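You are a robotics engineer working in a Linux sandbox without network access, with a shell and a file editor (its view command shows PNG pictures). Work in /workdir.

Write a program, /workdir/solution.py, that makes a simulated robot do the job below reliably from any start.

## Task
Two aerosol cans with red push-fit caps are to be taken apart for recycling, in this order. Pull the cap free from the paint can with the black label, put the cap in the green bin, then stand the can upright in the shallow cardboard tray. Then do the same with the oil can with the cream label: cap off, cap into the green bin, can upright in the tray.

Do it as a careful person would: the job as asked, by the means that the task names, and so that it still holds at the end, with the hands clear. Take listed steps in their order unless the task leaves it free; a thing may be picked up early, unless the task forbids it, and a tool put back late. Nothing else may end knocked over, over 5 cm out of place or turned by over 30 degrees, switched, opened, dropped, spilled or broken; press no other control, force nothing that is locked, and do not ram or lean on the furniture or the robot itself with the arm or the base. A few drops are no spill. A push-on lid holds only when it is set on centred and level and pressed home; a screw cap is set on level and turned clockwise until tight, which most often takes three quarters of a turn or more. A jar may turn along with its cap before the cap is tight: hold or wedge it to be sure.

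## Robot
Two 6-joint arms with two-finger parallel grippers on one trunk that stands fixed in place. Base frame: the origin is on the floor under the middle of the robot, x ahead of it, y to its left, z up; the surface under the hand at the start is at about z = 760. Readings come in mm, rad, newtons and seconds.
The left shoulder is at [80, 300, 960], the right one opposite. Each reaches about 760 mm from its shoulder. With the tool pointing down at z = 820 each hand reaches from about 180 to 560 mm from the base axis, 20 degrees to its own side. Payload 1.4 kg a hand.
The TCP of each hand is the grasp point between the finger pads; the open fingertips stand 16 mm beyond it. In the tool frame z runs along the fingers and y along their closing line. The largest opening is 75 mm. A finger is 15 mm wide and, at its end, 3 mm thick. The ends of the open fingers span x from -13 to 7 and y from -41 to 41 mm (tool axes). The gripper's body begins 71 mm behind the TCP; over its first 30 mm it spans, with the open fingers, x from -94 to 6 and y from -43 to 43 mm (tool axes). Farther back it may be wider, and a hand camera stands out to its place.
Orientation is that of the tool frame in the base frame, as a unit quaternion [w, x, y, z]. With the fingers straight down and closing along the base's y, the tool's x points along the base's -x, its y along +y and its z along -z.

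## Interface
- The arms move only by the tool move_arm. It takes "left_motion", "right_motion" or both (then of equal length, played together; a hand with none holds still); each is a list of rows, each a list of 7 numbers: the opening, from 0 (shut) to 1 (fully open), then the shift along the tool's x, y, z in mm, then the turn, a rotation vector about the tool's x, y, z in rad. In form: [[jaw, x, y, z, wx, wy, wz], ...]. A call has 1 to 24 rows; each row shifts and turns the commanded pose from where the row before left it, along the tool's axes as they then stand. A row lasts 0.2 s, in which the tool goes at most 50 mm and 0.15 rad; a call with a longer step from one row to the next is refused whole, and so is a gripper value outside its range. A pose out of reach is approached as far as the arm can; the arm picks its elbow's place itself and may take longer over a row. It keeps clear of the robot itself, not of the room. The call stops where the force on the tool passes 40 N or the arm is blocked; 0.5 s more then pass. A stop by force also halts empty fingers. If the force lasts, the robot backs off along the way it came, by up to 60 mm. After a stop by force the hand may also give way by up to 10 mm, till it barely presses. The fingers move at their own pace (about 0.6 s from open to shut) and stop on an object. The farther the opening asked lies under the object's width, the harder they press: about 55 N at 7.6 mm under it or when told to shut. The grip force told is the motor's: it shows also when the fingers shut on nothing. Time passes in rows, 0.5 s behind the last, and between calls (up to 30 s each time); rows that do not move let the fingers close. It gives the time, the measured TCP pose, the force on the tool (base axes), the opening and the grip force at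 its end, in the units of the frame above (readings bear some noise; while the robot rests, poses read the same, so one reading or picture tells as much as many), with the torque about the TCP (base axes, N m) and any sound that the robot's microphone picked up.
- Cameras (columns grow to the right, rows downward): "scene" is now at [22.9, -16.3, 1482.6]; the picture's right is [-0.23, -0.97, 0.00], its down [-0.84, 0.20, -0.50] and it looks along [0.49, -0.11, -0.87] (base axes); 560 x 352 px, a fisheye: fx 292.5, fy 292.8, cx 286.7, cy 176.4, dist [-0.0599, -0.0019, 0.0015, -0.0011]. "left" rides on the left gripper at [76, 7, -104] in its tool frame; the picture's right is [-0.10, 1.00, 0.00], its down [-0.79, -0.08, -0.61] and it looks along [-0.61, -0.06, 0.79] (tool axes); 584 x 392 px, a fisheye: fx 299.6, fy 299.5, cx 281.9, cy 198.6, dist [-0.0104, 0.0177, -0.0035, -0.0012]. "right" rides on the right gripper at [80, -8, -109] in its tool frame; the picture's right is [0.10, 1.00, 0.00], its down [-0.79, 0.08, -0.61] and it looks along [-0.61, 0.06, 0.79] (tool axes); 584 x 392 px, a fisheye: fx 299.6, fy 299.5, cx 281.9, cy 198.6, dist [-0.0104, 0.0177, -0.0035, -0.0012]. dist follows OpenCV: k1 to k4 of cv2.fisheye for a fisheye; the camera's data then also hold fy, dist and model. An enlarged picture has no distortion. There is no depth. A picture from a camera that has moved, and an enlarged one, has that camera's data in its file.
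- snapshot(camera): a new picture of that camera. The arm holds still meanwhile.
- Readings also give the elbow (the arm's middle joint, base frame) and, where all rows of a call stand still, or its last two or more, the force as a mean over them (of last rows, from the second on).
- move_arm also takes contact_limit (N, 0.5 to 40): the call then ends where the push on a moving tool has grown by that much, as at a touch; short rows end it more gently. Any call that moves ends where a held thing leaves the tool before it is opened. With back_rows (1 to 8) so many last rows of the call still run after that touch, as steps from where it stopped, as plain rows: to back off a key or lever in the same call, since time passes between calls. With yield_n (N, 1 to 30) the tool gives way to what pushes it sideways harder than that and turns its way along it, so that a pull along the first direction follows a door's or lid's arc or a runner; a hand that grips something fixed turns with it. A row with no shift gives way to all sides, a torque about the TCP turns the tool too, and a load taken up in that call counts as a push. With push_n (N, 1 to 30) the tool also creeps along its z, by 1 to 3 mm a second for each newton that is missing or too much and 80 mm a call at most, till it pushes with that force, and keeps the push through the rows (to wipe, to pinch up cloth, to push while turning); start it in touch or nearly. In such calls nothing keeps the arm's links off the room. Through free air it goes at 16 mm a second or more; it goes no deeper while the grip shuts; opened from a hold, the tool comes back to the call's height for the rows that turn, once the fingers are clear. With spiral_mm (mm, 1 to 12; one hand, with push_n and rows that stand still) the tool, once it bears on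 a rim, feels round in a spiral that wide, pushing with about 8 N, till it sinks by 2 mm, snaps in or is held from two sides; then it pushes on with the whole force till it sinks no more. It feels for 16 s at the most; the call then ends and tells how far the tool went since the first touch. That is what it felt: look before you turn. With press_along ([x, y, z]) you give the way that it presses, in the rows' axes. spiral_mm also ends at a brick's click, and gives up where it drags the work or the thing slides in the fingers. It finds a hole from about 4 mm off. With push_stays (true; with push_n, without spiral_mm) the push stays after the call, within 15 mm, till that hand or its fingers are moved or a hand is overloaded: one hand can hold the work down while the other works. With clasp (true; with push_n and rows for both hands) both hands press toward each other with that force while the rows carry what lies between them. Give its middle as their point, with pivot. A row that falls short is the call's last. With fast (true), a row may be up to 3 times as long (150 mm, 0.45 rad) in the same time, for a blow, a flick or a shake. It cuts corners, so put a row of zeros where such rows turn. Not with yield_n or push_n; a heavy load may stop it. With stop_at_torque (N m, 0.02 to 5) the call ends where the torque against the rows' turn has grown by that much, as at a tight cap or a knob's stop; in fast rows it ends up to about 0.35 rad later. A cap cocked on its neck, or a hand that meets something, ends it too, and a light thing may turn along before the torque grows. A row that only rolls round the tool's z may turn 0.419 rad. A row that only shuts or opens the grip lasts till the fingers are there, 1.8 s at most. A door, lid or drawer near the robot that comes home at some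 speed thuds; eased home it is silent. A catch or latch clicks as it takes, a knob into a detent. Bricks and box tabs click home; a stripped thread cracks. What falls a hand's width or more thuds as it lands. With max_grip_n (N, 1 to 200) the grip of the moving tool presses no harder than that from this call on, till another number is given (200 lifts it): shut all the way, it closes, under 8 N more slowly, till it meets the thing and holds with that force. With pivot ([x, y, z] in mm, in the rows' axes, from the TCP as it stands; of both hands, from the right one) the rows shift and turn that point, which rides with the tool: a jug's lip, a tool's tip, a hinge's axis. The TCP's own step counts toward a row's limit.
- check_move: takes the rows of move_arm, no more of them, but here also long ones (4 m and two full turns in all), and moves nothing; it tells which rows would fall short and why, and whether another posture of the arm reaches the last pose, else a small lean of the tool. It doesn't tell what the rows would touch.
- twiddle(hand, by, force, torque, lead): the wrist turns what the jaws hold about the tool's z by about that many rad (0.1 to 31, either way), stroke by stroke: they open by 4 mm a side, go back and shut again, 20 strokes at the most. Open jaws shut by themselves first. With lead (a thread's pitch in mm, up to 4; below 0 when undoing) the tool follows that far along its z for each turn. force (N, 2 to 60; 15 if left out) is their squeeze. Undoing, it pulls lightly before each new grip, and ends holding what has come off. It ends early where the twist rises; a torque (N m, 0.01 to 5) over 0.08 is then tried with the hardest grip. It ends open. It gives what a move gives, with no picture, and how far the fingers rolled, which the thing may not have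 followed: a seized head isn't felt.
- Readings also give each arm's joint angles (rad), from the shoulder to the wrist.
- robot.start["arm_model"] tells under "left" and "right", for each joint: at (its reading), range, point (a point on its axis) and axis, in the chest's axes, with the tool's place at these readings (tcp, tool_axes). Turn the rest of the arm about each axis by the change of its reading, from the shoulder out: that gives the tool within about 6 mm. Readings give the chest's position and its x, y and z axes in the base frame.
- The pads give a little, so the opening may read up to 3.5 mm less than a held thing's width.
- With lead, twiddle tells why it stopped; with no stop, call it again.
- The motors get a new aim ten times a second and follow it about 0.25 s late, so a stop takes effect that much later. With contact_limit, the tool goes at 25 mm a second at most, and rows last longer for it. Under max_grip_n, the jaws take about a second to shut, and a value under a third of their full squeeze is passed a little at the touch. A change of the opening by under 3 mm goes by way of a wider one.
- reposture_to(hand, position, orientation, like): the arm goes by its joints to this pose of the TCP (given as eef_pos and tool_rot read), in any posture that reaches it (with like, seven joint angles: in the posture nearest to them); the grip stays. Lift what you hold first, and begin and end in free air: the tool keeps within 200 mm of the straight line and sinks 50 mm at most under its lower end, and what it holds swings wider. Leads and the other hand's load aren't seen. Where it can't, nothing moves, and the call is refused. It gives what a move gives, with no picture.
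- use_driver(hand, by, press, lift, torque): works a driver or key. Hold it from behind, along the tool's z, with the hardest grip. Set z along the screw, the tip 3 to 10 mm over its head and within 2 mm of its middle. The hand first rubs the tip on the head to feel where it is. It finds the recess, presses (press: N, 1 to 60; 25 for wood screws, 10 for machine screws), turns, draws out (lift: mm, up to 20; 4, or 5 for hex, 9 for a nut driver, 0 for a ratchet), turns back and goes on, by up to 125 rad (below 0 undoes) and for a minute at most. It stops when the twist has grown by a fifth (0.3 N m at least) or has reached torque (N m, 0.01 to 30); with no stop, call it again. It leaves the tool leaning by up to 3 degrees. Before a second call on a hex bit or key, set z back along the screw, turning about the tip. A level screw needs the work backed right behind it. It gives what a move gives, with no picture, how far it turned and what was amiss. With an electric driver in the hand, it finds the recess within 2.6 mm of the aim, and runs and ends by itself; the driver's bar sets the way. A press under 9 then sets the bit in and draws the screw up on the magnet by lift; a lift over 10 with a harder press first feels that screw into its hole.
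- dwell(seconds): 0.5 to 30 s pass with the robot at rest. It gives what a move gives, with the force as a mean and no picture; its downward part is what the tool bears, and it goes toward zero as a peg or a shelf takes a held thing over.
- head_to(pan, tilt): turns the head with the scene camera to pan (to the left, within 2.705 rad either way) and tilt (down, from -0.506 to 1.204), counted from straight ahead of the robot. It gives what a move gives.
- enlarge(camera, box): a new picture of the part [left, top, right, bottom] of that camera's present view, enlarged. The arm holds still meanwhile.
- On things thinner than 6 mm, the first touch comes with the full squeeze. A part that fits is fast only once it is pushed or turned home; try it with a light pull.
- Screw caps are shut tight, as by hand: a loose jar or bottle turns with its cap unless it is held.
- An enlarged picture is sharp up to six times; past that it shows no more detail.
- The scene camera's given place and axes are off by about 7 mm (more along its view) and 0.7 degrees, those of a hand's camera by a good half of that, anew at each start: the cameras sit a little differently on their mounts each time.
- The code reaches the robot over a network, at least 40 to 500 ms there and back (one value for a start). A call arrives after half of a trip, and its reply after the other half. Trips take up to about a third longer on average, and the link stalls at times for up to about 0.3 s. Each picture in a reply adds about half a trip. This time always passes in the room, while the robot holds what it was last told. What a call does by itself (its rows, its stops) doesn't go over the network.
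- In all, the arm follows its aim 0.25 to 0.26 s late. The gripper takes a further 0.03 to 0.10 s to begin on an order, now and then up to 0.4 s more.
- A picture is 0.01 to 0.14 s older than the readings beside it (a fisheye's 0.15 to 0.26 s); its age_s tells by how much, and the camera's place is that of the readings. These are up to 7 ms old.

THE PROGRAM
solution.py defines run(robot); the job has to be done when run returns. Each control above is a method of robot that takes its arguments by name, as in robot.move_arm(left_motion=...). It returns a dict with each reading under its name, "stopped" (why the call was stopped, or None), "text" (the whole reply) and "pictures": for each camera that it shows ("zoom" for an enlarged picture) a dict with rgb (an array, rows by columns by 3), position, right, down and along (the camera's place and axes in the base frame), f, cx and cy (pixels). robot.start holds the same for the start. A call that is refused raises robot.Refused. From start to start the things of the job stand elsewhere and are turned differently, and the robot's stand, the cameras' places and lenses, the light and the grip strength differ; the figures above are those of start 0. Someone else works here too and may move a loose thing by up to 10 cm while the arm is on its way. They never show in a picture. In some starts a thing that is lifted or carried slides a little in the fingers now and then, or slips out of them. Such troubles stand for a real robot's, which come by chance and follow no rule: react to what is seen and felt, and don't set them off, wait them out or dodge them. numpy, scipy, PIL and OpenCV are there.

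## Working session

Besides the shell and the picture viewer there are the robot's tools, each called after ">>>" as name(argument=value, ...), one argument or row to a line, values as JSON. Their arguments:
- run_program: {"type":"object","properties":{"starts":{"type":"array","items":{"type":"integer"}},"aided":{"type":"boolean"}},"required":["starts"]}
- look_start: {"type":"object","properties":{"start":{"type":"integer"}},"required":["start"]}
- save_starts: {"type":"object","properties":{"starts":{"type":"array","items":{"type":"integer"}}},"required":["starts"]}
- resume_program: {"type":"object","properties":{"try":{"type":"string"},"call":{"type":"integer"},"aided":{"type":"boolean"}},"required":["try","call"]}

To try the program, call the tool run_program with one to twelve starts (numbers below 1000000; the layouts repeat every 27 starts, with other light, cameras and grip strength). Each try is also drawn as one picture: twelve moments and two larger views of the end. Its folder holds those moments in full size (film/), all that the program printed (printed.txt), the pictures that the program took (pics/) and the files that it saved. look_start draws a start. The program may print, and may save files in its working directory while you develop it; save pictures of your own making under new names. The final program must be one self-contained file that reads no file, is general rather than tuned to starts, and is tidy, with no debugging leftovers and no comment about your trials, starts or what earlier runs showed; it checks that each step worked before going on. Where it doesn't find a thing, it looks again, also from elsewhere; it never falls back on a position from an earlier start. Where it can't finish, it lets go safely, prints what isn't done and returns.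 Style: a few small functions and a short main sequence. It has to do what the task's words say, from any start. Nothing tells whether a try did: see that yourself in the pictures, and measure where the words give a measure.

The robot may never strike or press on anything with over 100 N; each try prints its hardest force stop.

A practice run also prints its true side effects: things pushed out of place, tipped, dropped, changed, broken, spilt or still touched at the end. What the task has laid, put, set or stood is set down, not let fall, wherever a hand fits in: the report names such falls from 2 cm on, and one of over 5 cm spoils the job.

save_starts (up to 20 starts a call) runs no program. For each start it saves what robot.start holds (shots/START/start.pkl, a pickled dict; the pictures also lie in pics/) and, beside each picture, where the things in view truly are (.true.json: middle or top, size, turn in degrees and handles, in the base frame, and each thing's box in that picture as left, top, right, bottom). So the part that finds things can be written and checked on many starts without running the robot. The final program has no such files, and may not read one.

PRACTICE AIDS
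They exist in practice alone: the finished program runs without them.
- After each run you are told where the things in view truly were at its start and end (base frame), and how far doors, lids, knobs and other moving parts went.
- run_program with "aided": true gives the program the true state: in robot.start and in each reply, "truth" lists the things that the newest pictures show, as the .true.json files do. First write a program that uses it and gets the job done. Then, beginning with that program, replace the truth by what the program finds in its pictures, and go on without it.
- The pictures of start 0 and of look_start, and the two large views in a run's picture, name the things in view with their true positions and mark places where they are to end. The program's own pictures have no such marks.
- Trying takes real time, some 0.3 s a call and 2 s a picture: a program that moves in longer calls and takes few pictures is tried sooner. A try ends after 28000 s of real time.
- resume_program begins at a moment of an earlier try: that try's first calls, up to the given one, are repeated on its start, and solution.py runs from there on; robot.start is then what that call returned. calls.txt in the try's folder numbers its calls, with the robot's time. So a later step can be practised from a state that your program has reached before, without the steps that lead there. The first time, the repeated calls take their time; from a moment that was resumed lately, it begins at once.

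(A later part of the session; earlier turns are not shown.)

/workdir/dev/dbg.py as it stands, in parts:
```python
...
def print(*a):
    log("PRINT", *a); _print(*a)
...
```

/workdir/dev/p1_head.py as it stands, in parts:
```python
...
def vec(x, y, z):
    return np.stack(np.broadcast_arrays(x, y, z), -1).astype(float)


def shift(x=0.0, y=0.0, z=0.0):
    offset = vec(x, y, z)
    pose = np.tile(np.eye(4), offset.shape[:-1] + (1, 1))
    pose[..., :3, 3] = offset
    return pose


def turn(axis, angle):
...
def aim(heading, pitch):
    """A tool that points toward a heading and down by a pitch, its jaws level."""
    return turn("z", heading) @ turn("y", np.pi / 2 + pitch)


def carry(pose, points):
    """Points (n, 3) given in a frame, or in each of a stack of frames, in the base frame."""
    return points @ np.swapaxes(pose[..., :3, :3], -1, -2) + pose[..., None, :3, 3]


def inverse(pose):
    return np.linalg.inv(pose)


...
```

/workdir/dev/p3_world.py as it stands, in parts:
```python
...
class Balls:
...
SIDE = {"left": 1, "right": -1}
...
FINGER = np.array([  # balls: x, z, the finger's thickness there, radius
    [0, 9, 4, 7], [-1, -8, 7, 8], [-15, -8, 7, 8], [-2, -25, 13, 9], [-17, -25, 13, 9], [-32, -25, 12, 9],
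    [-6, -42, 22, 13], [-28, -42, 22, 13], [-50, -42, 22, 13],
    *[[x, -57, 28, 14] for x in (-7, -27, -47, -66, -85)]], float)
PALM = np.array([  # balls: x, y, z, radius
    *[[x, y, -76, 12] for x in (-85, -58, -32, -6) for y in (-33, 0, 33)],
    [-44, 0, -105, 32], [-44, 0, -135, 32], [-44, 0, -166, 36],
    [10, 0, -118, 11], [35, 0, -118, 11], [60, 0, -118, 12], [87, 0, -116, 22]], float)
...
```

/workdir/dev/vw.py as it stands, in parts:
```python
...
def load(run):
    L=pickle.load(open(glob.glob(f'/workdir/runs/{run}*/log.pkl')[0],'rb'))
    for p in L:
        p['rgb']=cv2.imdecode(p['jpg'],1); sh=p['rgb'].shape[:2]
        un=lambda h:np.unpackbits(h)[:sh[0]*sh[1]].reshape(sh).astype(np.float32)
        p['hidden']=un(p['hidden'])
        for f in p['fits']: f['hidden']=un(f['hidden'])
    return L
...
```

View /workdir/pics/a.png

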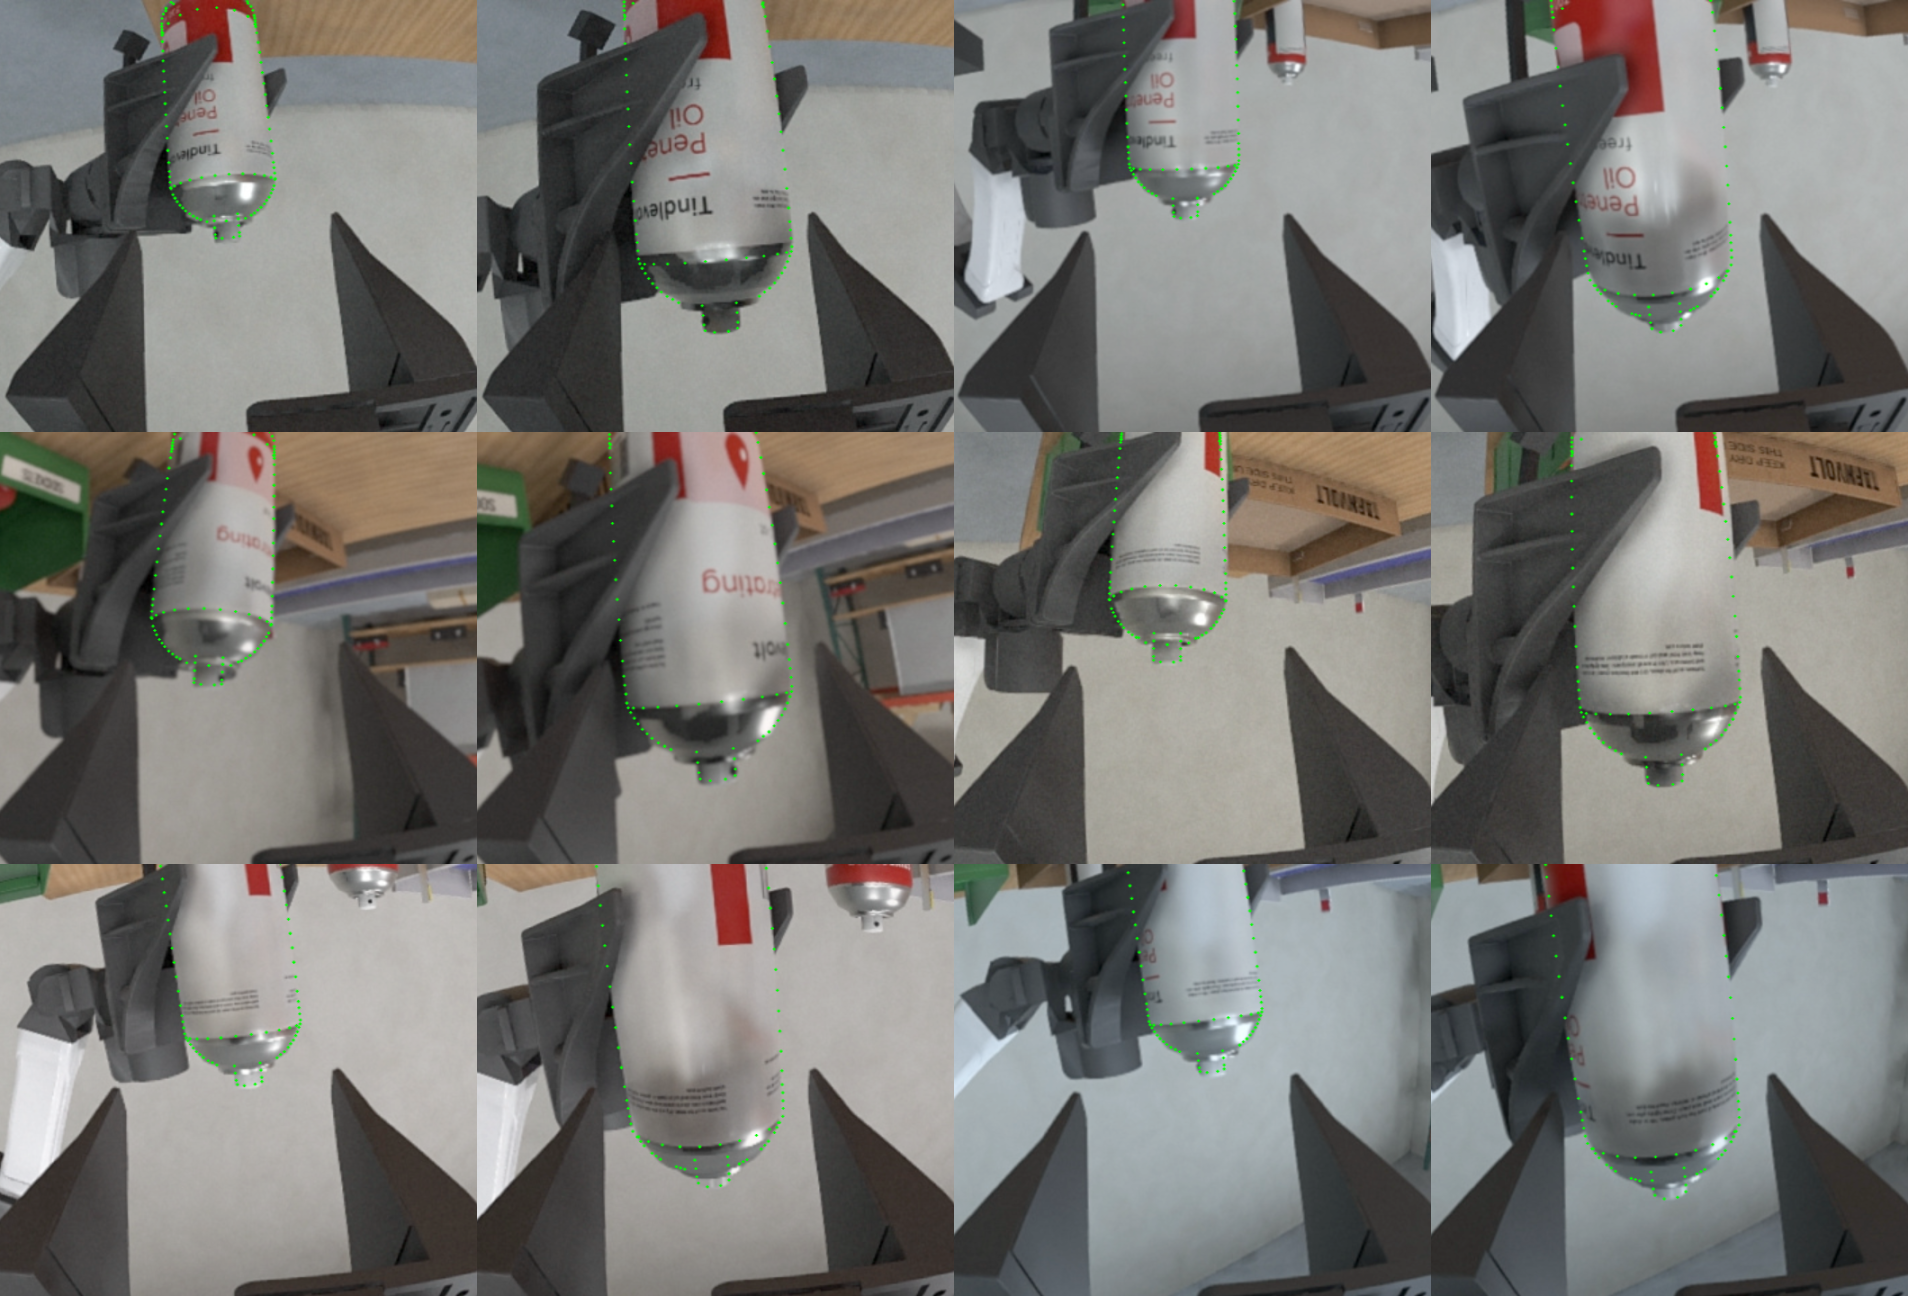

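```bash
cd /workdir/dev && cat > c7.py <<'E'
from ds import *
def local(op):
    x,z,t,r=FINGER.T; y=op/2+t-r
    return np.vstack([vec(x,y,z),vec(x,-y,z),PALM[:,:3]]),np.r_[r,r,PALM[:,3]]
def gap(A,B):
    a,ra=local(65); b,rb=local(75)
    return (Balls(carry(A,a),ra).gap(carry(B,b))-rb).min()
print('skew      0   15  30  45  60')
for foot,deep,top in((42,6,24),(30,4,19)):
  for pitch in(45,35,25,15):
    print(foot,top,pitch,[int(gap(shift(x=deep,z=foot)@aim(0,0),turn('z',np.pi+np.radians(s))@shift(z=130-top)@aim(0,np.radians(pitch))@shift(z=4))) for s in(0,15,30,45,60)])
for run in '021_start7 021_start24 021_start9 021_start6 021_start3 021_start5 021_start14 021_start2 021_start4 021_start12'.split():
    L=load(run); last=None
    for p in L:
        if p['camera'] in SIDE and p['fits'] and p['fits'][-1]['name']=='oil can/bare' and p['fits'][-1]['pose'][2,3]>800:
            o='left' if p['camera']=='right' else 'right'; H=inverse(p['fits'][-1]['pose'])@p['tools'][o]; T=inverse(p['fits'][-1]['pose'])@p['tools'][p['camera']]
            t=[t for t in p['truth'] if 'oil' in t['name']]
            sk=np.degrees(np.arctan2(H[1,2],H[0,2])-np.arctan2(T[1,2],T[0,2]))%360-180
            last=f"{run} skew {sk:.0f} holder in seen can {H[:3,3]} pitch {np.degrees(np.arcsin(-H[2,2])):.0f} taker pitch {np.degrees(np.arcsin(-T[2,2])):.0f}"
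            if t: last+=f" true height {p['tools'][o][2,3]-(t[0]['centre'][2]-81):.0f} tilt {t[0]['tilt']}"
    print(last)
E
python c7.py
```

```text
skew      0   15  30  45  60
42 24 45 [8, 1, 0, 4, -2]
42 24 35 [7, 1, 0, 4, -1]
42 24 25 [6, 1, 1, 3, 0]
42 24 15 [6, 1, 2, 3, 1]
30 19 45 [16, 11, 10, 12, 7]
30 19 35 [16, 12, 11, 12, 6]
30 19 25 [17, 13, 12, 12, 5]
30 19 15 [18, 14, 13, 12, 5]
021_start7 skew -47 holder in seen can [-24.   14.9  54.1] pitch -1 taker pitch 33 true height 65 tilt 1
021_start24 skew -47 holder in seen can [-15.3   5.2  55.5] pitch -0 taker pitch 16 true height 61 tilt 2
021_start9 skew -49 holder in seen can [-9.4 13.9 43.1] pitch 0 taker pitch 34 true height 56 tilt 7
021_start6 skew -46 holder in seen can [-18.8   5.8  52.6] pitch 1 taker pitch 34 true height 50 tilt 3
021_start3 skew -33 holder in seen can [-16.3  -0.3  52.4] pitch -3 taker pitch 15 true height 48 tilt 1
021_start5 skew -33 holder in seen can [-23.5  -0.9  61.4] pitch -7 taker pitch 17 true height 55 tilt 3
021_start14 skew -48 holder in seen can [-24.6   7.7  66. ] pitch -6 taker pitch 35 true height 60 tilt 4
021_start2 skew -47 holder in seen can [-15.3   5.2  55.5] pitch -0 taker pitch 16 true height 61 tilt 2
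021_start4 skew -38 holder in seen can [-13.5   5.8  63.1] pitch -8 taker pitch 35 true height 54 tilt 6
021_start12 skew -41 holder in seen can [-28.6  22.2  55.4] pitch -13 taker pitch 36 true height 59 tilt 7
```

```bash
cd /workdir/dev; ls; wc -l p*.py; cat p1_head.py; cat p2*.py
```

```text
c1.py
c2.py
c3.py
c4.py
c5.py
c6.py
c7.py
dbg.py
ds.py
e1.py
e2.py
e3.py
e4.py
e5.py
ed.py
f1.txt
f2.txt
gt.pkl
kin.py
lib0.py
m1.txt
mk.sh
mkx.sh
o0.txt
o1.txt
old
out.txt
p1_head.py
p2_vision.py
p3_world.py
p4_plan.py
p5_robot.py
p6_see.py
p7_steps.py
sm.py
sub.py
t1.py
t2.py
t3.py
t_fake.py
t_finger.py
t_finger2.py
t_lay.py
t_plan.py
t_plate.py
t_scene.py
tr.py
v1.py
v2.py
v3.py
v4.py
v5.py
vis.py
vs.py
vw.py
vz.py
x_pull.py
  103 p1_head.py
  212 p2_vision.py
  216 p3_world.py
  168 p4_plan.py
  175 p5_robot.py
  189 p6_see.py
  270 p7_steps.py
 1333 total
"""Pulls the caps off two aerosol cans, bins the caps and stands the cans in the tray.

One hand lifts a can by its cap, the other grips its foot, and they pull apart. The first hand
sets the cap down in the bin, takes the can back and stands it in the tray. What a hand can't
bring to its place goes to the other one by way of the table. After any trouble the robot looks
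at the scene anew and carries on from what it finds.

Lengths are in mm and angles in rad, in the base frame. A pose is a 4 x 4 matrix, and most
functions also take whole stacks of poses. The pose of a can, cap or box has its origin in the
middle of the foot and its z along the axis.
"""
from dataclasses import dataclass, replace
from functools import partial

import cv2
import numpy as np
from scipy.spatial import ConvexHull
from scipy.spatial.transform import Rotation, Slerp

TABLE = 760.0
RADIUS = 33.0
CAN_WEIGHT, PULL = 4.0, 6.0
rng = np.random.default_rng(0)


class Trouble(Exception):
    """A step did not work out; the scene has to be looked at anew."""


# ---------------------------------------------------------------- poses

def vec(x, y, z):
    return np.stack(np.broadcast_arrays(x, y, z), -1).astype(float)


def shift(x=0.0, y=0.0, z=0.0):
    offset = vec(x, y, z)
    pose = np.tile(np.eye(4), offset.shape[:-1] + (1, 1))
    pose[..., :3, 3] = offset
    return pose


def turn(axis, angle):
    i, j = {"x": (1, 2), "y": (2, 0), "z": (0, 1)}[axis]
    pose = np.tile(np.eye(4), np.shape(angle) + (1, 1))
    pose[..., i, i] = pose[..., j, j] = np.cos(angle)
    pose[..., j, i] = np.sin(angle)
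    pose[..., i, j] = -np.sin(angle)
    return pose


def make_pose(position, axes):
    pose = shift(*np.moveaxis(position, -1, 0))
    pose[..., :3, :3] = axes
    return pose


def tip(point, about_x, about_y):
    """A tilt about a point."""
    return shift(*point) @ turn("x", about_x) @ turn("y", about_y) @ shift(*-point)


def aim(heading, pitch):
    """A tool that points toward a heading and down by a pitch, its jaws level."""
    return turn("z", heading) @ turn("y", np.pi / 2 + pitch)


def carry(pose, points):
    """Points (n, 3) given in a frame, or in each of a stack of frames, in the base frame."""
    return points @ np.swapaxes(pose[..., :3, :3], -1, -2) + pose[..., None, :3, 3]


def inverse(pose):
    return np.linalg.inv(pose)


def norm(vectors):
    return np.sqrt((vectors * vectors).sum(-1))


def grid(*axes):
    """All combinations of the values, one flat array for each axis."""
    return [a.ravel() for a in np.meshgrid(*axes, indexing="ij")]


def best_index(values):
    return np.unravel_index(np.argmax(values), values.shape)


def search(merit, seeds, spread, rounds=5, brood=400):
    """Improves on rows of numbers in ever finer steps; returns the best merit and its row."""
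    trials = seeds
    for stage in np.linspace(0, 1, rounds):
        merits = np.concatenate([merit(part, stage) for part in np.array_split(trials, 1 + len(trials) // 1500)])
        elite = trials[np.argsort(-merits)[:int(brood * (0.12 - 0.1 * stage))]]
        first, second, third = elite[rng.integers(len(elite), size=(3, brood))]
        noise = rng.normal(size=first.shape) * rng.uniform(0.2, 1, (brood, 1)) * spread * 0.06 ** stage
        trials = np.vstack([elite, first + noise + (second - third) * rng.uniform(0, 0.7, (brood, 1))])
    return merits.max(), elite[0]


def scatter(middle, spread, count=1500):
    return rng.normal(middle, spread, (count, len(spread)))


# ---------------------------------------------------------------- pictures

NEUTRAL, PRIOR = 0.25, 0.005


def project(picture, points):
    """Pixel columns and rows at which points show."""
    axes = np.stack([picture["right"], picture["down"], picture["along"]], 1)
    x, y, z = np.moveaxis(((points - picture["position"]) @ axes).astype(np.float32), -1, 0)
    off = np.sqrt(x * x + y * y) + 1e-6
    angle = np.arctan2(off, z)
    bent = np.minimum(angle, 1.3)
    scale = (angle * np.polyval([*picture["dist"][::-1], 1], bent * bent) if "dist" in picture else np.tan(bent)) / off
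    return np.stack([picture["cx"] + picture["f"] * x * scale, picture["cy"] + picture["fy"] * y * scale], -1)


def on_level(picture, mask, level):
    """The points at a height that the pixels of a mask show, as far as they are near."""
    x = (columns - picture["cx"]) / picture["f"]
    y = (rows - picture["cy"]) / picture["fy"]
    angle = off = np.hypot(x, y) + 1e-9
    for _ in range(6):
        angle = off / np.polyval([*picture["dist"][::-1], 1], angle * angle)
    rays = vec(x * np.sin(angle) / off, y * np.sin(angle) / off, np.cos(angle))
    rays = rays @ np.stack([picture["right"], picture["down"], picture["along"]])
    rays = rays[rays[:, 2] < -0.2]
    points = picture["position"] + rays * (level - picture["position"][2]) / rays[:, 2:]
    return points[norm(points[:, :2]) < 1400]


def sample(image, pixels):
    """The image's values at rows of pixels; zero outside it."""
    return cv2.remap(image, pixels.astype(np.float32), None, cv2.INTER_LINEAR)


def tint(picture, colour):
    """How much each pixel has of a colour, from 0 to 1."""
    rgb = cv2.GaussianBlur(picture["rgb"].astype(np.float32), (0, 0), 0.7)
    r, g, b = np.moveaxis(rgb, -1, 0)
    total = r + g + b + 30
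    if colour == "red":
        level = (np.minimum(r - g, r - 2 * g + b) / total - 0.04) / 0.25
    elif colour == "green":
        level = ((g - np.maximum(r, b)) / total - 0.01) / 0.12
    elif colour == "brown":
        level = (np.minimum(r - g, 1.5 * (g - b)) / total - 0.02) / 0.05
    else:
        level = 1 - np.log(total / 60) / 2.5
    return np.clip(level, 0, 1)


def patches(picture, colour, least=20):
    """Masks of the patches of a colour, the largest first."""
    mask = (tint(picture, colour) > 0.5) & (picture["hidden"] == 0)
    _, labels, stats, _ = cv2.connectedComponentsWithStats(mask.astype(np.uint8))
    areas = stats[1:, cv2.CC_STAT_AREA]
    return [labels == 1 + i for i in np.argsort(-areas) if areas[i] >= least]


def hide(picture, points, rim=2):
    """Leaves the convex shape of these points out of all later searches in a picture."""
    hull = cv2.convexHull(np.round(project(picture, points)).astype(np.int32))
    cv2.fillConvexPoly(picture["hidden"], hull, 1)
    cv2.polylines(picture["hidden"], [hull], True, 1, 2 * rim)


def edge_maps(picture, colour):
    """For each pixel: the direction of any edge, the directions in which a colour and darkness
    grow, and whether it is in view."""
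    image = cv2.GaussianBlur(np.log(picture["rgb"].astype(np.float32) + 20), (0, 0), 0.8)
    gy, gx = np.gradient(2 * image - 1.4 * image.mean(-1, keepdims=True), axis=(0, 1))
    strength = np.sqrt((gx * gx + gy * gy).sum(-1))
    weight = (0.6 + np.minimum(strength, 0.4)) / (strength * strength + 0.04 ** 2)
    maps = np.dstack([(gx * gx - gy * gy).sum(-1) * weight, 2 * (gx * gy).sum(-1) * weight,
                      *np.gradient(5 * tint(picture, colour))[::-1], *np.gradient(7 * tint(picture, "dark"))[::-1]])
    return maps * (1 - picture["hidden"])[..., None]


def trace(picture, outline):
    """An outline in a picture: its pixels, the inward direction at each, and its weights."""
    points, tangents, weights = outline
    pixels = project(picture, points)
    along = project(picture, points + tangents) - pixels
    return pixels, along[..., ::-1] * np.float32([1, -1]) / (norm(along)[..., None] + 1e-9), weights


def agreement(maps, in_view, pixels, normals, weights):
    """How well traced outlines lie on edges. What is out of view counts as middling."""
    x, y = normals[..., 0], normals[..., 1]
    plain, tinted = sample(maps[0], pixels), sample(maps[1], pixels)
    scores = (weights[..., 0] * (plain[..., 0] * (x * x - y * y) + plain[..., 1] * 2 * x * y)
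              + weights[..., 1] * (tinted[..., 0] * x + tinted[..., 1] * y)
              + weights[..., 2] * (tinted[..., 2] * x + tinted[..., 3] * y))
    return (scores + NEUTRAL * abs(weights).sum(-1) * (1 - sample(in_view, pixels))).mean(-1)


def fit(picture, colour, outline, place, seeds, blur):
    """Searches for the numbers from which place makes the pose whose outline fits best. The best
    seeds climb on their own, from coarse to fine. Returns a score, the pose and the numbers."""
    maps, in_view = edge_maps(picture, colour), 1 - picture["hidden"]
    mean, spread, size = seeds.mean(0), seeds.std(0), seeds.shape[1]

    def traced(rows):
        return trace(picture, outline(picture["position"], place(*rows.reshape(-1, size).T)))

    trials = seeds[:, None]
    for stage in np.linspace(0, 1, 10):
        sigma, count = blur * (0.6 / blur) ** stage, int(64 / 16 ** stage)
        blurred = np.split(cv2.GaussianBlur(maps, (0, 0), sigma) * (np.hypot(sigma, 1.3) / 1.43).item(), [2], -1)
        scores = agreement(blurred, in_view, *traced(trials)).reshape(trials.shape[:2])
        merits = scores - PRIOR * (((trials - mean) / spread) ** 2).sum(-1)
        best = np.argsort(-merits.max(1))[:count]
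        rows, scores = trials[best, merits[best].argmax(1)], scores[best, merits[best].argmax(1)]
        # The next steps are shaped so that each moves the outline by about the blur.
        probes = rows[:, None] + np.eye(size + 1, size, -1) * spread / 100
        pixels, normals = (part.reshape(count, size + 1, -1, 2) for part in traced(probes)[:2])
        slopes = ((pixels[:, 1:] - pixels[:, :1]) * normals[:, :1]).sum(-1) * 100 / sigma
        shape = np.linalg.cholesky(inverse(slopes @ slopes.swapaxes(1, 2) * size / slopes.shape[2] + 4 * np.eye(size)))
        lengths = np.linspace(0, 1.5, int(200 / count ** 0.6))[:, None]
        trials = rows[:, None] + (lengths * rng.normal(size=(count, len(lengths), size))) @ shape.swapaxes(1, 2) * spread
    pixels, _, weights = traced(rows[0])
    weights, seen = abs(weights).sum(-1), sample(in_view, pixels)
    score = (scores[0] - NEUTRAL * (weights * (1 - seen)).mean()) / max((weights * seen).mean(), 0.4 * weights.mean())
    return score, place(*rows[:1].T)[0], rows[0]


def best_fit(fits):
    return max(fits, key=lambda found: found[0])


# ---------------------------------------------------------------- outlines

FINGER_EDGE = np.array([[-43, 0, -43], [-23, 0, -11.7], [-6.2, 0, 11.7], [7, 0, 13.3],
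                        [7, 2.4, 14], [7, 5, 0], [7, 7.1, -12.5], [7, 21.6, -47.2]])


def join(parts):
    """One outline from parts: points, tangents, and the weights there of any edge, of an edge
    with the colour inside, and of one that is darker inside."""
    weights = [np.stack([np.broadcast_to(weight, part[0].shape[:2]) for weight in (*part[2:], 0, 0)[:3]], -1)
               for part in parts]
    return (np.concatenate([part[0] for part in parts], 1),
            np.concatenate([np.broadcast_to(part[1], part[0].shape) for part in parts], 1),
            np.concatenate(weights, 1, dtype=np.float32))


def line(start, end, count, *weights):
    steps = (np.arange(count)[:, None] + 0.5) / count
    run = (end - start)[:, None]
    return start[:, None] + steps * run, run / norm(run)[..., None], *weights


def finger_outline(_eye, tools):
    """The open fingers, as their hand's camera sees them."""
    parts = []
    for side in (1, -1):
        corners = carry(tools, ((FINGER_EDGE + [0, 37.5, 0]) * [1, side, 1])[::side])
        parts += [line(corners[:, i], corners[:, i + 1], count, 1.0, 0, -0.7)
                  for i, count in enumerate((12, 10, 6, 3, 6, 6, 12)[::side])]
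    return join(parts)


def box_outline(eye, poses, size, front, green):
    """An open box, whose wall at +x is front high: its rim, its walls' lower edges, its corners."""
    corners = np.array([[1, -1, 1], [1, 1, 1], [-1, 1, 1], [-1, -1, 1]]) * size * [0.5, 0.5, 1]
    rim = carry(poses, corners - np.sign(corners) * [2, 2, 0])
    low = carry(poses, np.minimum(corners - np.sign(corners) * [2, 2, 0], [np.inf, np.inf, front]))
    foot = carry(poses, corners * [1, 1, 0] - np.sign(corners) * [3, 3, 0])
    outer = np.cross(np.roll(rim, -1, 1) - rim, eye - rim)[..., 2:] < 0
    parts = []
    for i, top in enumerate((low, rim, rim, rim)):
        j, near, side = (i + 1) % 4, outer[:, i], 1.0 * outer[:, i] - outer[:, i - 1]
        parts += [line(top[:, i], top[:, j], 16, 1.0, green * ~near),
                  line(foot[:, i], foot[:, j], 12, np.where(near | (not green), 0.7, 0), green * near),
                  line(rim[:, i], foot[:, i], 6, 0.3 + 0.5 * abs(side), green * side)]
    return join(parts)


def round_outline(eye, poses, sides, rings):
    """A body of revolution. Sides are (radius, height, radius, height, points, red, dark); rings
    are (radius, height, kind, points, red, dark), of the kinds "top", "foot", "band" and "cup"."""
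    axis, foot = poses[:, :3, 2], poses[:, :3, 3]
    above = ((eye - foot) * axis).sum(-1)
    front = eye - foot - above[:, None] * axis
    distance = norm(front) + 1e-6
    front, across = front / distance[:, None], np.cross(axis, front) / distance[:, None]
    graze = np.arccos(np.minimum(RADIUS / distance, 1))[:, None]

    def spoke(angle):
        return np.cos(angle)[..., None] * front[:, None] + np.sin(angle)[..., None] * across[:, None]

    def at(radius, height, angle):
        return (foot + height * axis)[:, None] + radius * spoke(angle)

    parts = []
    for r0, h0, r1, h1, count, *tints in sides:
        cosine = ((r0 - (above - h0) * (r0 - r1) / (h1 - h0)) / distance)[:, None]
        angle, weights = np.arccos(np.clip(cosine, -1, 1)), [weight * (abs(cosine) < 1) for weight in (1, *tints)]
        parts += [line(at(r0, h0, angle)[:, 0], at(r1, h1, angle)[:, 0], count, *weights),
                  line(at(r1, h1, -angle)[:, 0], at(r0, h0, -angle)[:, 0], count, *weights)]
    for radius, height, kind, count, *tints in rings:
        higher = (above > height)[:, None]
        far = {"top": higher, "foot": ~higher}.get(kind, np.zeros_like(higher))
        span = np.pi if kind == "cup" else 0.9 * np.where(far, np.pi - graze, graze)
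        angle = np.pi * far + span * np.linspace(-1, 1, count)
        sense = np.where(far != (kind == "top"), -1, 1)[..., None]
        parts.append((at(radius, height, angle), sense * spoke(angle + np.pi / 2),
                      1.0 * higher if kind == "cup" else 1.0, *tints))
    return join(parts)
```

```bash
cd /workdir/dev; cat p3*.py p4*.py
```

```text
# ---------------------------------------------------------------- the things

DOME = [(32.5, 1), (29, 8), (24, 14), (17, 19), (7.5, 19), (7.5, 32)]  # radius, height over the rim


@dataclass
class Solid:
    """A block with rounded corners on the foot of its pose."""
    pose: np.ndarray
    half: tuple
    radius: float
    height: float

    def gap(self, points):
        x, y, z = np.tensordot(self.pose[:3, :3], points - self.pose[:3, 3], (0, -1)).astype(np.float32)
        side = outside(abs(x) - self.half[0], abs(y) - self.half[1]) - self.radius
        return outside(side, abs(z - self.height / 2) - self.height / 2)


def outside(first, second):
    """The signed distance from a corner, given those from its two faces."""
    return np.sqrt(np.maximum(first, 0) ** 2 + np.maximum(second, 0) ** 2) + np.minimum(np.maximum(first, second), 0)


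@dataclass
class Balls:
    centres: np.ndarray
    radii: np.ndarray

    def gap(self, points):
        squares = ((points * points).sum(-1)[..., None] + (self.centres ** 2).sum(-1)[..., None, :]
                   - 2 * points @ np.swapaxes(self.centres, -1, -2))
        return (np.sqrt(abs(squares)) - self.radii).min(-1)


@dataclass(eq=False)
class Box:
    """The bin or the tray. Front is the height of one end wall."""
    name: str
    size: tuple
    front: float
    floor: float
    green: bool
    pose: np.ndarray = None

    def solids(self, hollow):
        x, y, height = self.size[0] / 2, self.size[1] / 2, self.size[2]
        if not hollow:
            return [Solid(self.pose, (x, y), 0, height)]
        return [wall for side in (1, -1) for wall in (Solid(self.pose @ shift(x=side * (x - 3)), (3, y), 0, height),
                                                      Solid(self.pose @ shift(y=side * (y - 3)), (x, 3), 0, height))]

    def depth(self, points):
        """How far inside its walls points lie."""
        local = (points - self.pose[:3, 3]) @ self.pose[:3, :3]
        return (np.array(self.size[:2]) / 2 - 6 - abs(local[..., :2])).min(-1)

    def outline(self, eye, poses):
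        return box_outline(eye, poses, self.size, self.front, self.green)


@dataclass(eq=False)
class Thing:
    """A can ("capped" or "bare") or a loose "cap". Rim is the height of its straight wall, and
    banded says that it is red just under the rim."""
    name: str
    kind: str
    rim: float
    height: float
    banded: bool
    pose: np.ndarray = None
    done: bool = False

    def solid(self):
        return Solid(self.pose, (0, 0), RADIUS, self.height)

    def middle(self):
        return self.pose[:3, 3] + self.pose[:3, 2] * self.height / 2

    def upright(self):
        return self.pose[2, 2] > 0.9

    def hull(self):
        """Points on its surface, in its own frame."""
        angle, level = grid(np.arange(8) * np.pi / 4, np.linspace(0, self.height, 2 + int(self.height / 60)))
        return vec(RADIUS * np.cos(angle), RADIUS * np.sin(angle), level)

    def outline(self, eye, poses):
        rim, top = self.rim, self.height
        if self.kind == "cap":
            return round_outline(eye, poses, [(33, 0, 32, top - 3, 10, 1)],
                                 [(33, 0, "foot", 12, 1), (31, top - 1, "top", 14, 1)])
        low, high = 1 - self.banded, 1 * self.banded
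        sides = [(33, 4, 33, 17, 5, low, high), (33, 17, 33, rim - 14, 12), (33, rim - 14, 33, rim, 4, high)]
        rings = [(32, 0, "foot", 12), (33, 4, "band", 10, low, high), (33, 17, "band", 8, -low, -high)]
        if self.kind == "capped":
            sides += [(33, rim, 32, top - 3, 8, 1)]
            rings += [(33, rim, "band", 10, low), (31, top - 1, "top", 12, 1)]
        else:
            sides += [(r0, rim + h0, r1, rim + h1, 3) for (r0, h0), (r1, h1) in zip(DOME, DOME[1:]) if h1 > h0]
            rings += [(33, rim, "band", 12, -high), (16, rim + 20, "cup", 8), (7.5, top, "top", 4)]
        return round_outline(eye, poses, sides, rings)


# ---------------------------------------------------------------- the arms
# A posture is (yaw, reach, height, pitch, swing, roll): where the last joint lies round the
# arm's first axis, and how the hand is turned there.

SIDE = {"left": 1, "right": -1}
MOUNT = {hand: shift(60, 300 * side, 960) for hand, side in SIDE.items()}
TRUNK = [Solid(shift(40, 0, 860), (120, 420), 0, 35), Solid(shift(-45, 0, 890), (0, 0), 50, 700),
         *[Solid(mount @ shift(z=-70), (0, 0), 50, 110) for mount in MOUNT.values()]]
SHOULDER, UPPER_ARM, FOREARM, CRANK, WRIST = 20.0, 264.0, 252.3, 0.24, 73.8
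HAND = shift(44, 0, 166.6)
STIFFNESS = (10e3, 80e3, 80e3)
JOINTS_LOW = np.array([-2.5, -1.48, 0.30, -1.50, -1.48, -2.0])
JOINTS_HIGH = np.array([2.5, 2.0, 2.98, 1.50, 1.48, 2.0])
FINGER = np.array([  # balls: x, z, the finger's thickness there, radius
    [0, 9, 4, 7], [-1, -8, 7, 8], [-15, -8, 7, 8], [-2, -25, 13, 9], [-17, -25, 13, 9], [-32, -25, 12, 9],
    [-6, -42, 22, 13], [-28, -42, 22, 13], [-50, -42, 22, 13],
    *[[x, -57, 28, 14] for x in (-7, -27, -47, -66, -85)]], float)
PALM = np.array([  # balls: x, y, z, radius
    *[[x, y, -76, 12] for x in (-85, -58, -32, -6) for y in (-33, 0, 33)],
    [-44, 0, -105, 32], [-44, 0, -135, 32], [-44, 0, -166, 36],
    [10, 0, -118, 11], [35, 0, -118, 11], [60, 0, -118, 12], [87, 0, -116, 22]], float)


def posture_of(hand, tool):
    last = inverse(MOUNT[hand]) @ tool @ inverse(HAND)
    x, y, height = np.moveaxis(last[..., :3, 3], -1, 0)
    yaw = np.arctan2(y, x)
    axes = turn("z", -yaw) @ last
    pitch = np.arctan2(axes[..., 0, 2], axes[..., 2, 2]) % (2 * np.pi)
    swing = np.arcsin(np.clip(axes[..., 1, 2], -1, 1))
    roll = np.arctan2(axes[..., 1, 0], axes[..., 1, 1])
    return np.stack([yaw, np.hypot(x, y), height, pitch, swing, roll], -1)


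def tool_at(hand, posture):
    yaw, reach, height, pitch, swing, roll = np.moveaxis(posture, -1, 0)
    return (MOUNT[hand] @ turn("z", yaw) @ shift(reach, 0, height) @ turn("y", pitch)
            @ turn("x", -swing) @ turn("z", roll) @ HAND)


def joints_at(posture):
    """The joint angles, and the distance from the shoulder to the wrist."""
    yaw, reach, height, pitch, swing, roll = np.moveaxis(posture, -1, 0)
    out, up = reach - SHOULDER - WRIST * np.sin(pitch), height - WRIST * np.cos(pitch)
    cosine = (out ** 2 + up ** 2 - UPPER_ARM ** 2 - FOREARM ** 2) / (2 * UPPER_ARM * FOREARM)
    bend = np.arccos(np.clip(cosine, -1, 1))
    lift = np.arctan2(out, up) - np.arctan2(FOREARM * np.sin(bend), UPPER_ARM + FOREARM * np.cos(bend))
    return np.stack([yaw, lift, bend + CRANK, pitch - lift - bend - CRANK, swing, roll], -1), np.hypot(out, up)


def slack(posture):
    """How far the arm is from its limits: 1 is ample, and below zero it can't go."""
    joints, stretch = joints_at(posture)
    angles = np.minimum(joints - JOINTS_LOW, JOINTS_HIGH - joints).min(-1)
    return np.minimum(angles / 0.2, (UPPER_ARM + FOREARM - 5 - stretch) / 40)


def pivots(hand, posture):
    """The frames of the wrist, the elbow and the shoulder, whose joints turn about y."""
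    yaw, reach, height, pitch = np.moveaxis(posture, -1, 0)[:4]
    plane = MOUNT[hand] @ turn("z", yaw)
    shoulder = plane @ shift(SHOULDER) @ turn("y", joints_at(posture)[0][..., 1])
    return plane @ shift(reach, 0, height) @ turn("y", pitch) @ shift(z=-WRIST), shoulder @ shift(z=UPPER_ARM), shoulder


def braced(hand, tools, weight):
    """The poses to command so that the soft joints hold the tool at these under a weight."""
    for joint, stiffness in zip(pivots(hand, posture_of(hand, tools)), STIFFNESS):
        lever = np.cross(joint[..., :3, 1], tools[..., :3, 3] - joint[..., :3, 3])[..., 2]
        tools = joint @ turn("y", weight * lever / stiffness) @ inverse(joint) @ tools
    return tools


def arm_balls(hand, posture, opening=75):
    """Balls that cover the hand, the wrist and the forearm."""
    x, z, thickness, radius = FINGER.T
    y = opening / 2 + thickness - radius
    local = np.vstack([vec(x, y, z), vec(x, -y, z), PALM[:, :3]])
    wrist, elbow, _ = pivots(hand, posture)
    forearm = wrist[..., None, :3, 3] + np.linspace(0, 1, 5)[:, None] * (elbow - wrist)[..., None, :3, 3]
    motor = carry(wrist, vec([-55], 0, WRIST - 5))
    return Balls(np.concatenate([carry(tool_at(hand, posture), local), motor, forearm], -2),
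                 np.concatenate([radius, radius, PALM[:, 3], [42, 42], [45] * 4]))


def clearance(hand, posture, solids, load=None):
    """The least gap between the arm, with the points of its load, and the table or a solid."""
    balls = arm_balls(hand, posture, 75 if load is None else 65)
    points, radii = balls.centres, balls.radii
    fingers = 10 * (radii < 10)
    gap = (points[..., 2] - TABLE - radii + fingers).min(-1)
    if load is not None:
        points = np.concatenate([points, carry(tool_at(hand, posture), load)], -2)
        radii = np.concatenate([radii, np.zeros(len(load))])
    for solid in [*TRUNK, *solids]:
        gap = np.minimum(gap, (solid.gap(points) - radii).min(-1))
    return gap


def ease(hand, tools, moves, solids, load=None, tight=10.0, ample=35.0, hopeless=-0.7):
    """How easy tool poses are for an arm, also after each of the moves (up, back) from there.
    1 is easy; at zero or below they are out of reach or too tight."""
    result = np.ones(tools.shape[:-2])
    postures = [posture_of(hand, shift(z=up) @ tools @ shift(z=-back)) for up, back in [(0, 0), *moves]]
    for posture in postures:
        result = np.minimum(result, np.minimum(slack(posture), 1 - 0.1 * posture[..., 4] ** 2))
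    for posture in postures:
        good = result > hopeless
        result[good] = np.minimum(result[good], (clearance(hand, posture[good], solids, load) - tight) / (ample - tight))
    return result


# ---------------------------------------------------------------- planning

HEADINGS = turn("z", np.radians(np.arange(0, 360, 8)))
STAND_OFF = 105.0
FOOT_GRIP = shift(x=6, z=42) @ aim(0, 0)
OVER_BIN, OVER_TRAY, OVER_TABLE = 145.0, 100.0, 50.0


def grips(thing):
    """Ways to grip a thing, the best first: tool poses in its frame, for a heading of zero."""
    if thing.kind == "cap":
        ways = [(pitch, thing.height / 2) for pitch in range(-180, 180, 15)]
    elif thing.kind == "bare":
        ways = [(pitch, thing.rim - 24) for pitch in (35, 45, 25, 15)]
    elif thing.upright():
        ways = [(pitch, thing.height - 21) for pitch in (40, 50, 30, 60, 20)]
    else:
        ways = [(12, thing.rim - 28)]
    return np.array([shift(z=height) @ aim(0, np.radians(pitch)) @ shift(z=4) for pitch, height in ways])


def reach(arm, poses, ways, solids, rise=OVER_TABLE):
    """Tool poses for each pose of a thing, way to grip it and heading, and the ease of each."""
    tools = poses[..., None, None, :, :] @ HEADINGS @ ways[:, None]
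    moves = [(0, STAND_OFF / 2), (0, STAND_OFF), (rise / 2, 0), (rise, 0)]
    return tools, ease(arm.hand, tools, moves, solids, hopeless=0) * (1 - 0.1 * np.arange(len(ways)) / len(ways))[:, None]


def plan_stand(arm, points, ways, solids, rise):
    """For each point and way to grip, the best tool pose that stands a thing there, and its ease."""
    room = (np.min([solid.gap(points) for solid in solids], 0) - RADIUS - 8) / 50
    tools, eases = reach(arm, shift(*points.T), ways, solids, rise)
    tools = np.take_along_axis(tools, eases.argmax(2)[..., None, None, None], 2)[:, :, 0]
    return tools, np.minimum(eases.max(2), room[:, None])


def plan_tray(cell, arm, can, ways):
    """For each way to grip a can, the best tool pose that stands it in the tray, and its ease."""
    x, y = grid(*[np.linspace(-140, 140, 15)] * 2)
    points = carry(cell.tray.pose, vec(x, y, cell.tray.floor))
    points = points[norm(points - MOUNT[arm.hand][:3, 3]) < 820]
    if not len(points):
        return ways, np.zeros(len(ways))
    tools, eases = plan_stand(arm, points, ways, cell.solids(can, cell.tray), OVER_TRAY)
    away = norm(points - MOUNT[cell.other(arm).hand][:3, 3])
    best = (np.minimum(eases, 0.8) + (eases > 0.4) * away[:, None] / 1500).argmax(0)
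    return tools[best, range(len(ways))], eases[best, range(len(ways))]


def plan_relay(cell, arm, taker):
    """A tool pose that stands the arm's load on the table where the taker can pick it up."""
    thing, solids = arm.load, cell.solids(arm.load)
    x, y = grid(np.arange(200, 760, 25), np.arange(-500, 501, 25))
    points = vec(x, y, TABLE)
    points = points[(cell.table_depth(points) > 70) & (cell.bin.depth(points) < 0) & (cell.tray.depth(points) < 0)]
    points = points[np.min([solid.gap(points) for solid in solids], 0) > RADIUS + 10]
    tools, eases = plan_stand(arm, points, arm.grip[None], solids, OVER_TABLE)
    points, tools, eases = points[eases[:, 0] > 0], tools[eases > 0], eases[eases > 0]
    if not len(points):
        raise Trouble(f"no free place on the table for the {thing.name}")
    picks = plan_stand(taker, points, grips(replace(thing, pose=np.eye(4))), solids, OVER_TABLE)[1].max(1)
    both = np.minimum(eases, picks)
    return tools[np.argmax(np.minimum(both, 0.7) + (both > 0) - norm(points - arm.tool[:3, 3]) / 2000)]


def plan_bin(cell, arm, cap, grip):
    """A tool pose that puts a cap so gripped on the bin's floor, and its ease. The first cap
    goes toward one end, to leave room for the second."""
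    load, solids = carry(inverse(grip), cap.hull()), cell.solids(cap, cell.bin)
    moves = [(OVER_BIN * share, 0) for share in (0.3, 0.6, 1)]
    first = not any(each.done for _, each in cell.jobs)

    def place(x, y, lean_x, lean_y, heading):
        tools = cell.bin.pose @ shift(x, y) @ turn("x", lean_x) @ turn("y", lean_y) @ aim(heading, np.pi / 2)
        return shift(z=cell.bin.pose[2, 3] + cell.bin.floor - carry(tools, load)[..., 2].min(-1)) @ tools

    def easy(tools):
        return np.minimum(ease(arm.hand, tools, moves, solids, load, 2, 18), cell.bin.depth(carry(tools, load)).min(-1) / 18)

    def merit(trials, _stage):
        value = easy(place(*trials.T))
        return value + (value > 0) * (1 + first * np.minimum(abs(trials[:, 0]), 55) / 120)

    seeds = np.random.default_rng(0).uniform([-65, -30, -0.5, -0.6, 1.3], [65, 30, 0.5, 0.6, 1.85], (6000, 5))
    seeds[::2, 4] *= -1
    tool = place(*search(merit, seeds, [12, 8, 0.12, 0.12, 0.08], rounds=7)[1][:, None])
    return tool[0], easy(tool)[0]


def peril(cell, points):
    """How bad it would be to lose a thing at these points: high up, off the table or over the bin."""
    return (np.maximum(points[..., 2] - TABLE, 0) / 600 + np.clip((90 - cell.table_depth(points)) / 200, 0, 1)
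            + 0.2 * np.clip(cell.bin.depth(points) / 70 + 1, 0, 1))


def plan_meeting(cell, carrier, way):
    """Tool poses at which the other hand can grip the carrier's load in a way, and their merit."""
    taker, solids, load = cell.other(carrier), cell.solids(carrier.load), carrier.load_points()
    parting = (0, STAND_OFF) if carrier.holds_foot() else (90, 0)

    def place(x, y, z, heading, skew):
        poses = shift(x, y, z) @ turn("z", heading)
        return poses @ carrier.grip, poses @ turn("z", np.pi + skew) @ way

    def merit(trials, _stage):
        held, taken = place(*trials.T)
        value = np.minimum(ease(carrier.hand, held, [(-35, 0), parting], solids, load),
                           ease(taker.hand, taken, [(-35, 0), (0, STAND_OFF), (0, -60)], solids))
        good = value > -0.7
        first = arm_balls(carrier.hand, posture_of(carrier.hand, held[good]))
        second = arm_balls(taker.hand, posture_of(taker.hand, taken[good]))
        value[good] = np.minimum(value[good], (first.gap(second.centres) - second.radii).min(-1) / 14)
        cost = peril(cell, trials[:, :3]) + norm(held[:, :3, 3] - carrier.tool[:3, 3]) / 2000
        return np.where(value > 0, 3 + np.minimum(value, 0.8) - cost, value)

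    seeds = rng.uniform([220, -300, 800, 0.3, -0.9], [650, 300, 1020, 2.3, 0.9], (6000, 5))
    seeds[:, 3] *= -SIDE[carrier.hand]
    value, numbers = search(merit, seeds, [40, 40, 20, 0.15, 0.15])
    return (value, *place(*numbers))


def plan_aside(cell, arm, busy):
    """A tool pose near by at which an arm keeps its load upright and well clear of busy balls."""
    solids, load = cell.solids(arm.load), arm.load_points()

    def place(x, y, z, heading):
        return shift(x, y, z) @ turn("z", heading) @ arm.grip

    def merit(trials, _stage):
        tools = place(*trials.T)
        value = np.minimum(ease(arm.hand, tools, [], solids, load), ease(arm.hand, tools, [], [busy], load, 30, 70))
        cost = peril(cell, trials[:, :3]) + norm(tools[:, :3, 3] - arm.tool[:3, 3]) / 1000
        return np.where(value > 0, 3 + np.minimum(value, 0.8) - cost, value)

    seeds = rng.uniform([200, -100, 800, -1.6], [700, 650, 1050, 0.8], (3000, 4))
    return place(*search(merit, seeds * [1, SIDE[arm.hand], 1, SIDE[arm.hand]], [40, 40, 20, 0.15])[1])


def plan_route(cell, arm, goal):
    """Tool poses along a short, clear way to a goal."""
    start, end = posture_of(arm.hand, arm.tool), posture_of(arm.hand, goal)
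    solids, load = [*cell.solids(arm.load), *cell.other(arm).solids()], arm.load_points()
    spread = np.tile([0.4, 150, 150, 0.4, 0.3, 0.1], 2)

    def path(bends, count):
        t = np.linspace(0, 1, count)[:, None]
        return start + t * (end - start) + 3 * t * (1 - t) * ((1 - t) * bends[..., None, :6] + t * bends[..., None, 6:])

    def merit(bends, _stage):
        postures = path(bends, 30)
        tools = tool_at(arm.hand, postures)
        gaps = clearance(arm.hand, postures, solids, load)
        cost = (norm(np.diff(tools[..., :3, 3], axis=1)).sum(1) / 1000 + 0.02 * ((bends / spread) ** 2).sum(1)
                + (np.maximum(55 - gaps, 0) ** 2).mean(1) / 500 + np.maximum(25 - gaps, 0).max(1) / 10
                + 5 * np.maximum(0.25 - slack(postures), 0).max(1))
        if arm.load:
            cost += peril(cell, tools[..., :3, 3]).mean(1)
        return -cost

    for daring in (1, 2, 3):
        seeds = scatter(np.tile([0, -30, 100, 0, 0, 0], 2), spread, 200 * daring) * rng.uniform(0, daring, (200 * daring, 1))
        postures = path(search(merit, seeds, spread / 2, rounds=4 + daring, brood=80 * daring)[1], 60)
        gaps = clearance(arm.hand, postures, solids, load)
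        if gaps.min() > min(28 - 7 * daring, gaps[0] - 4, gaps[-1] - 4):
            return tool_at(arm.hand, postures)
    raise Trouble(f"no clear way for the {arm.hand} arm")
```

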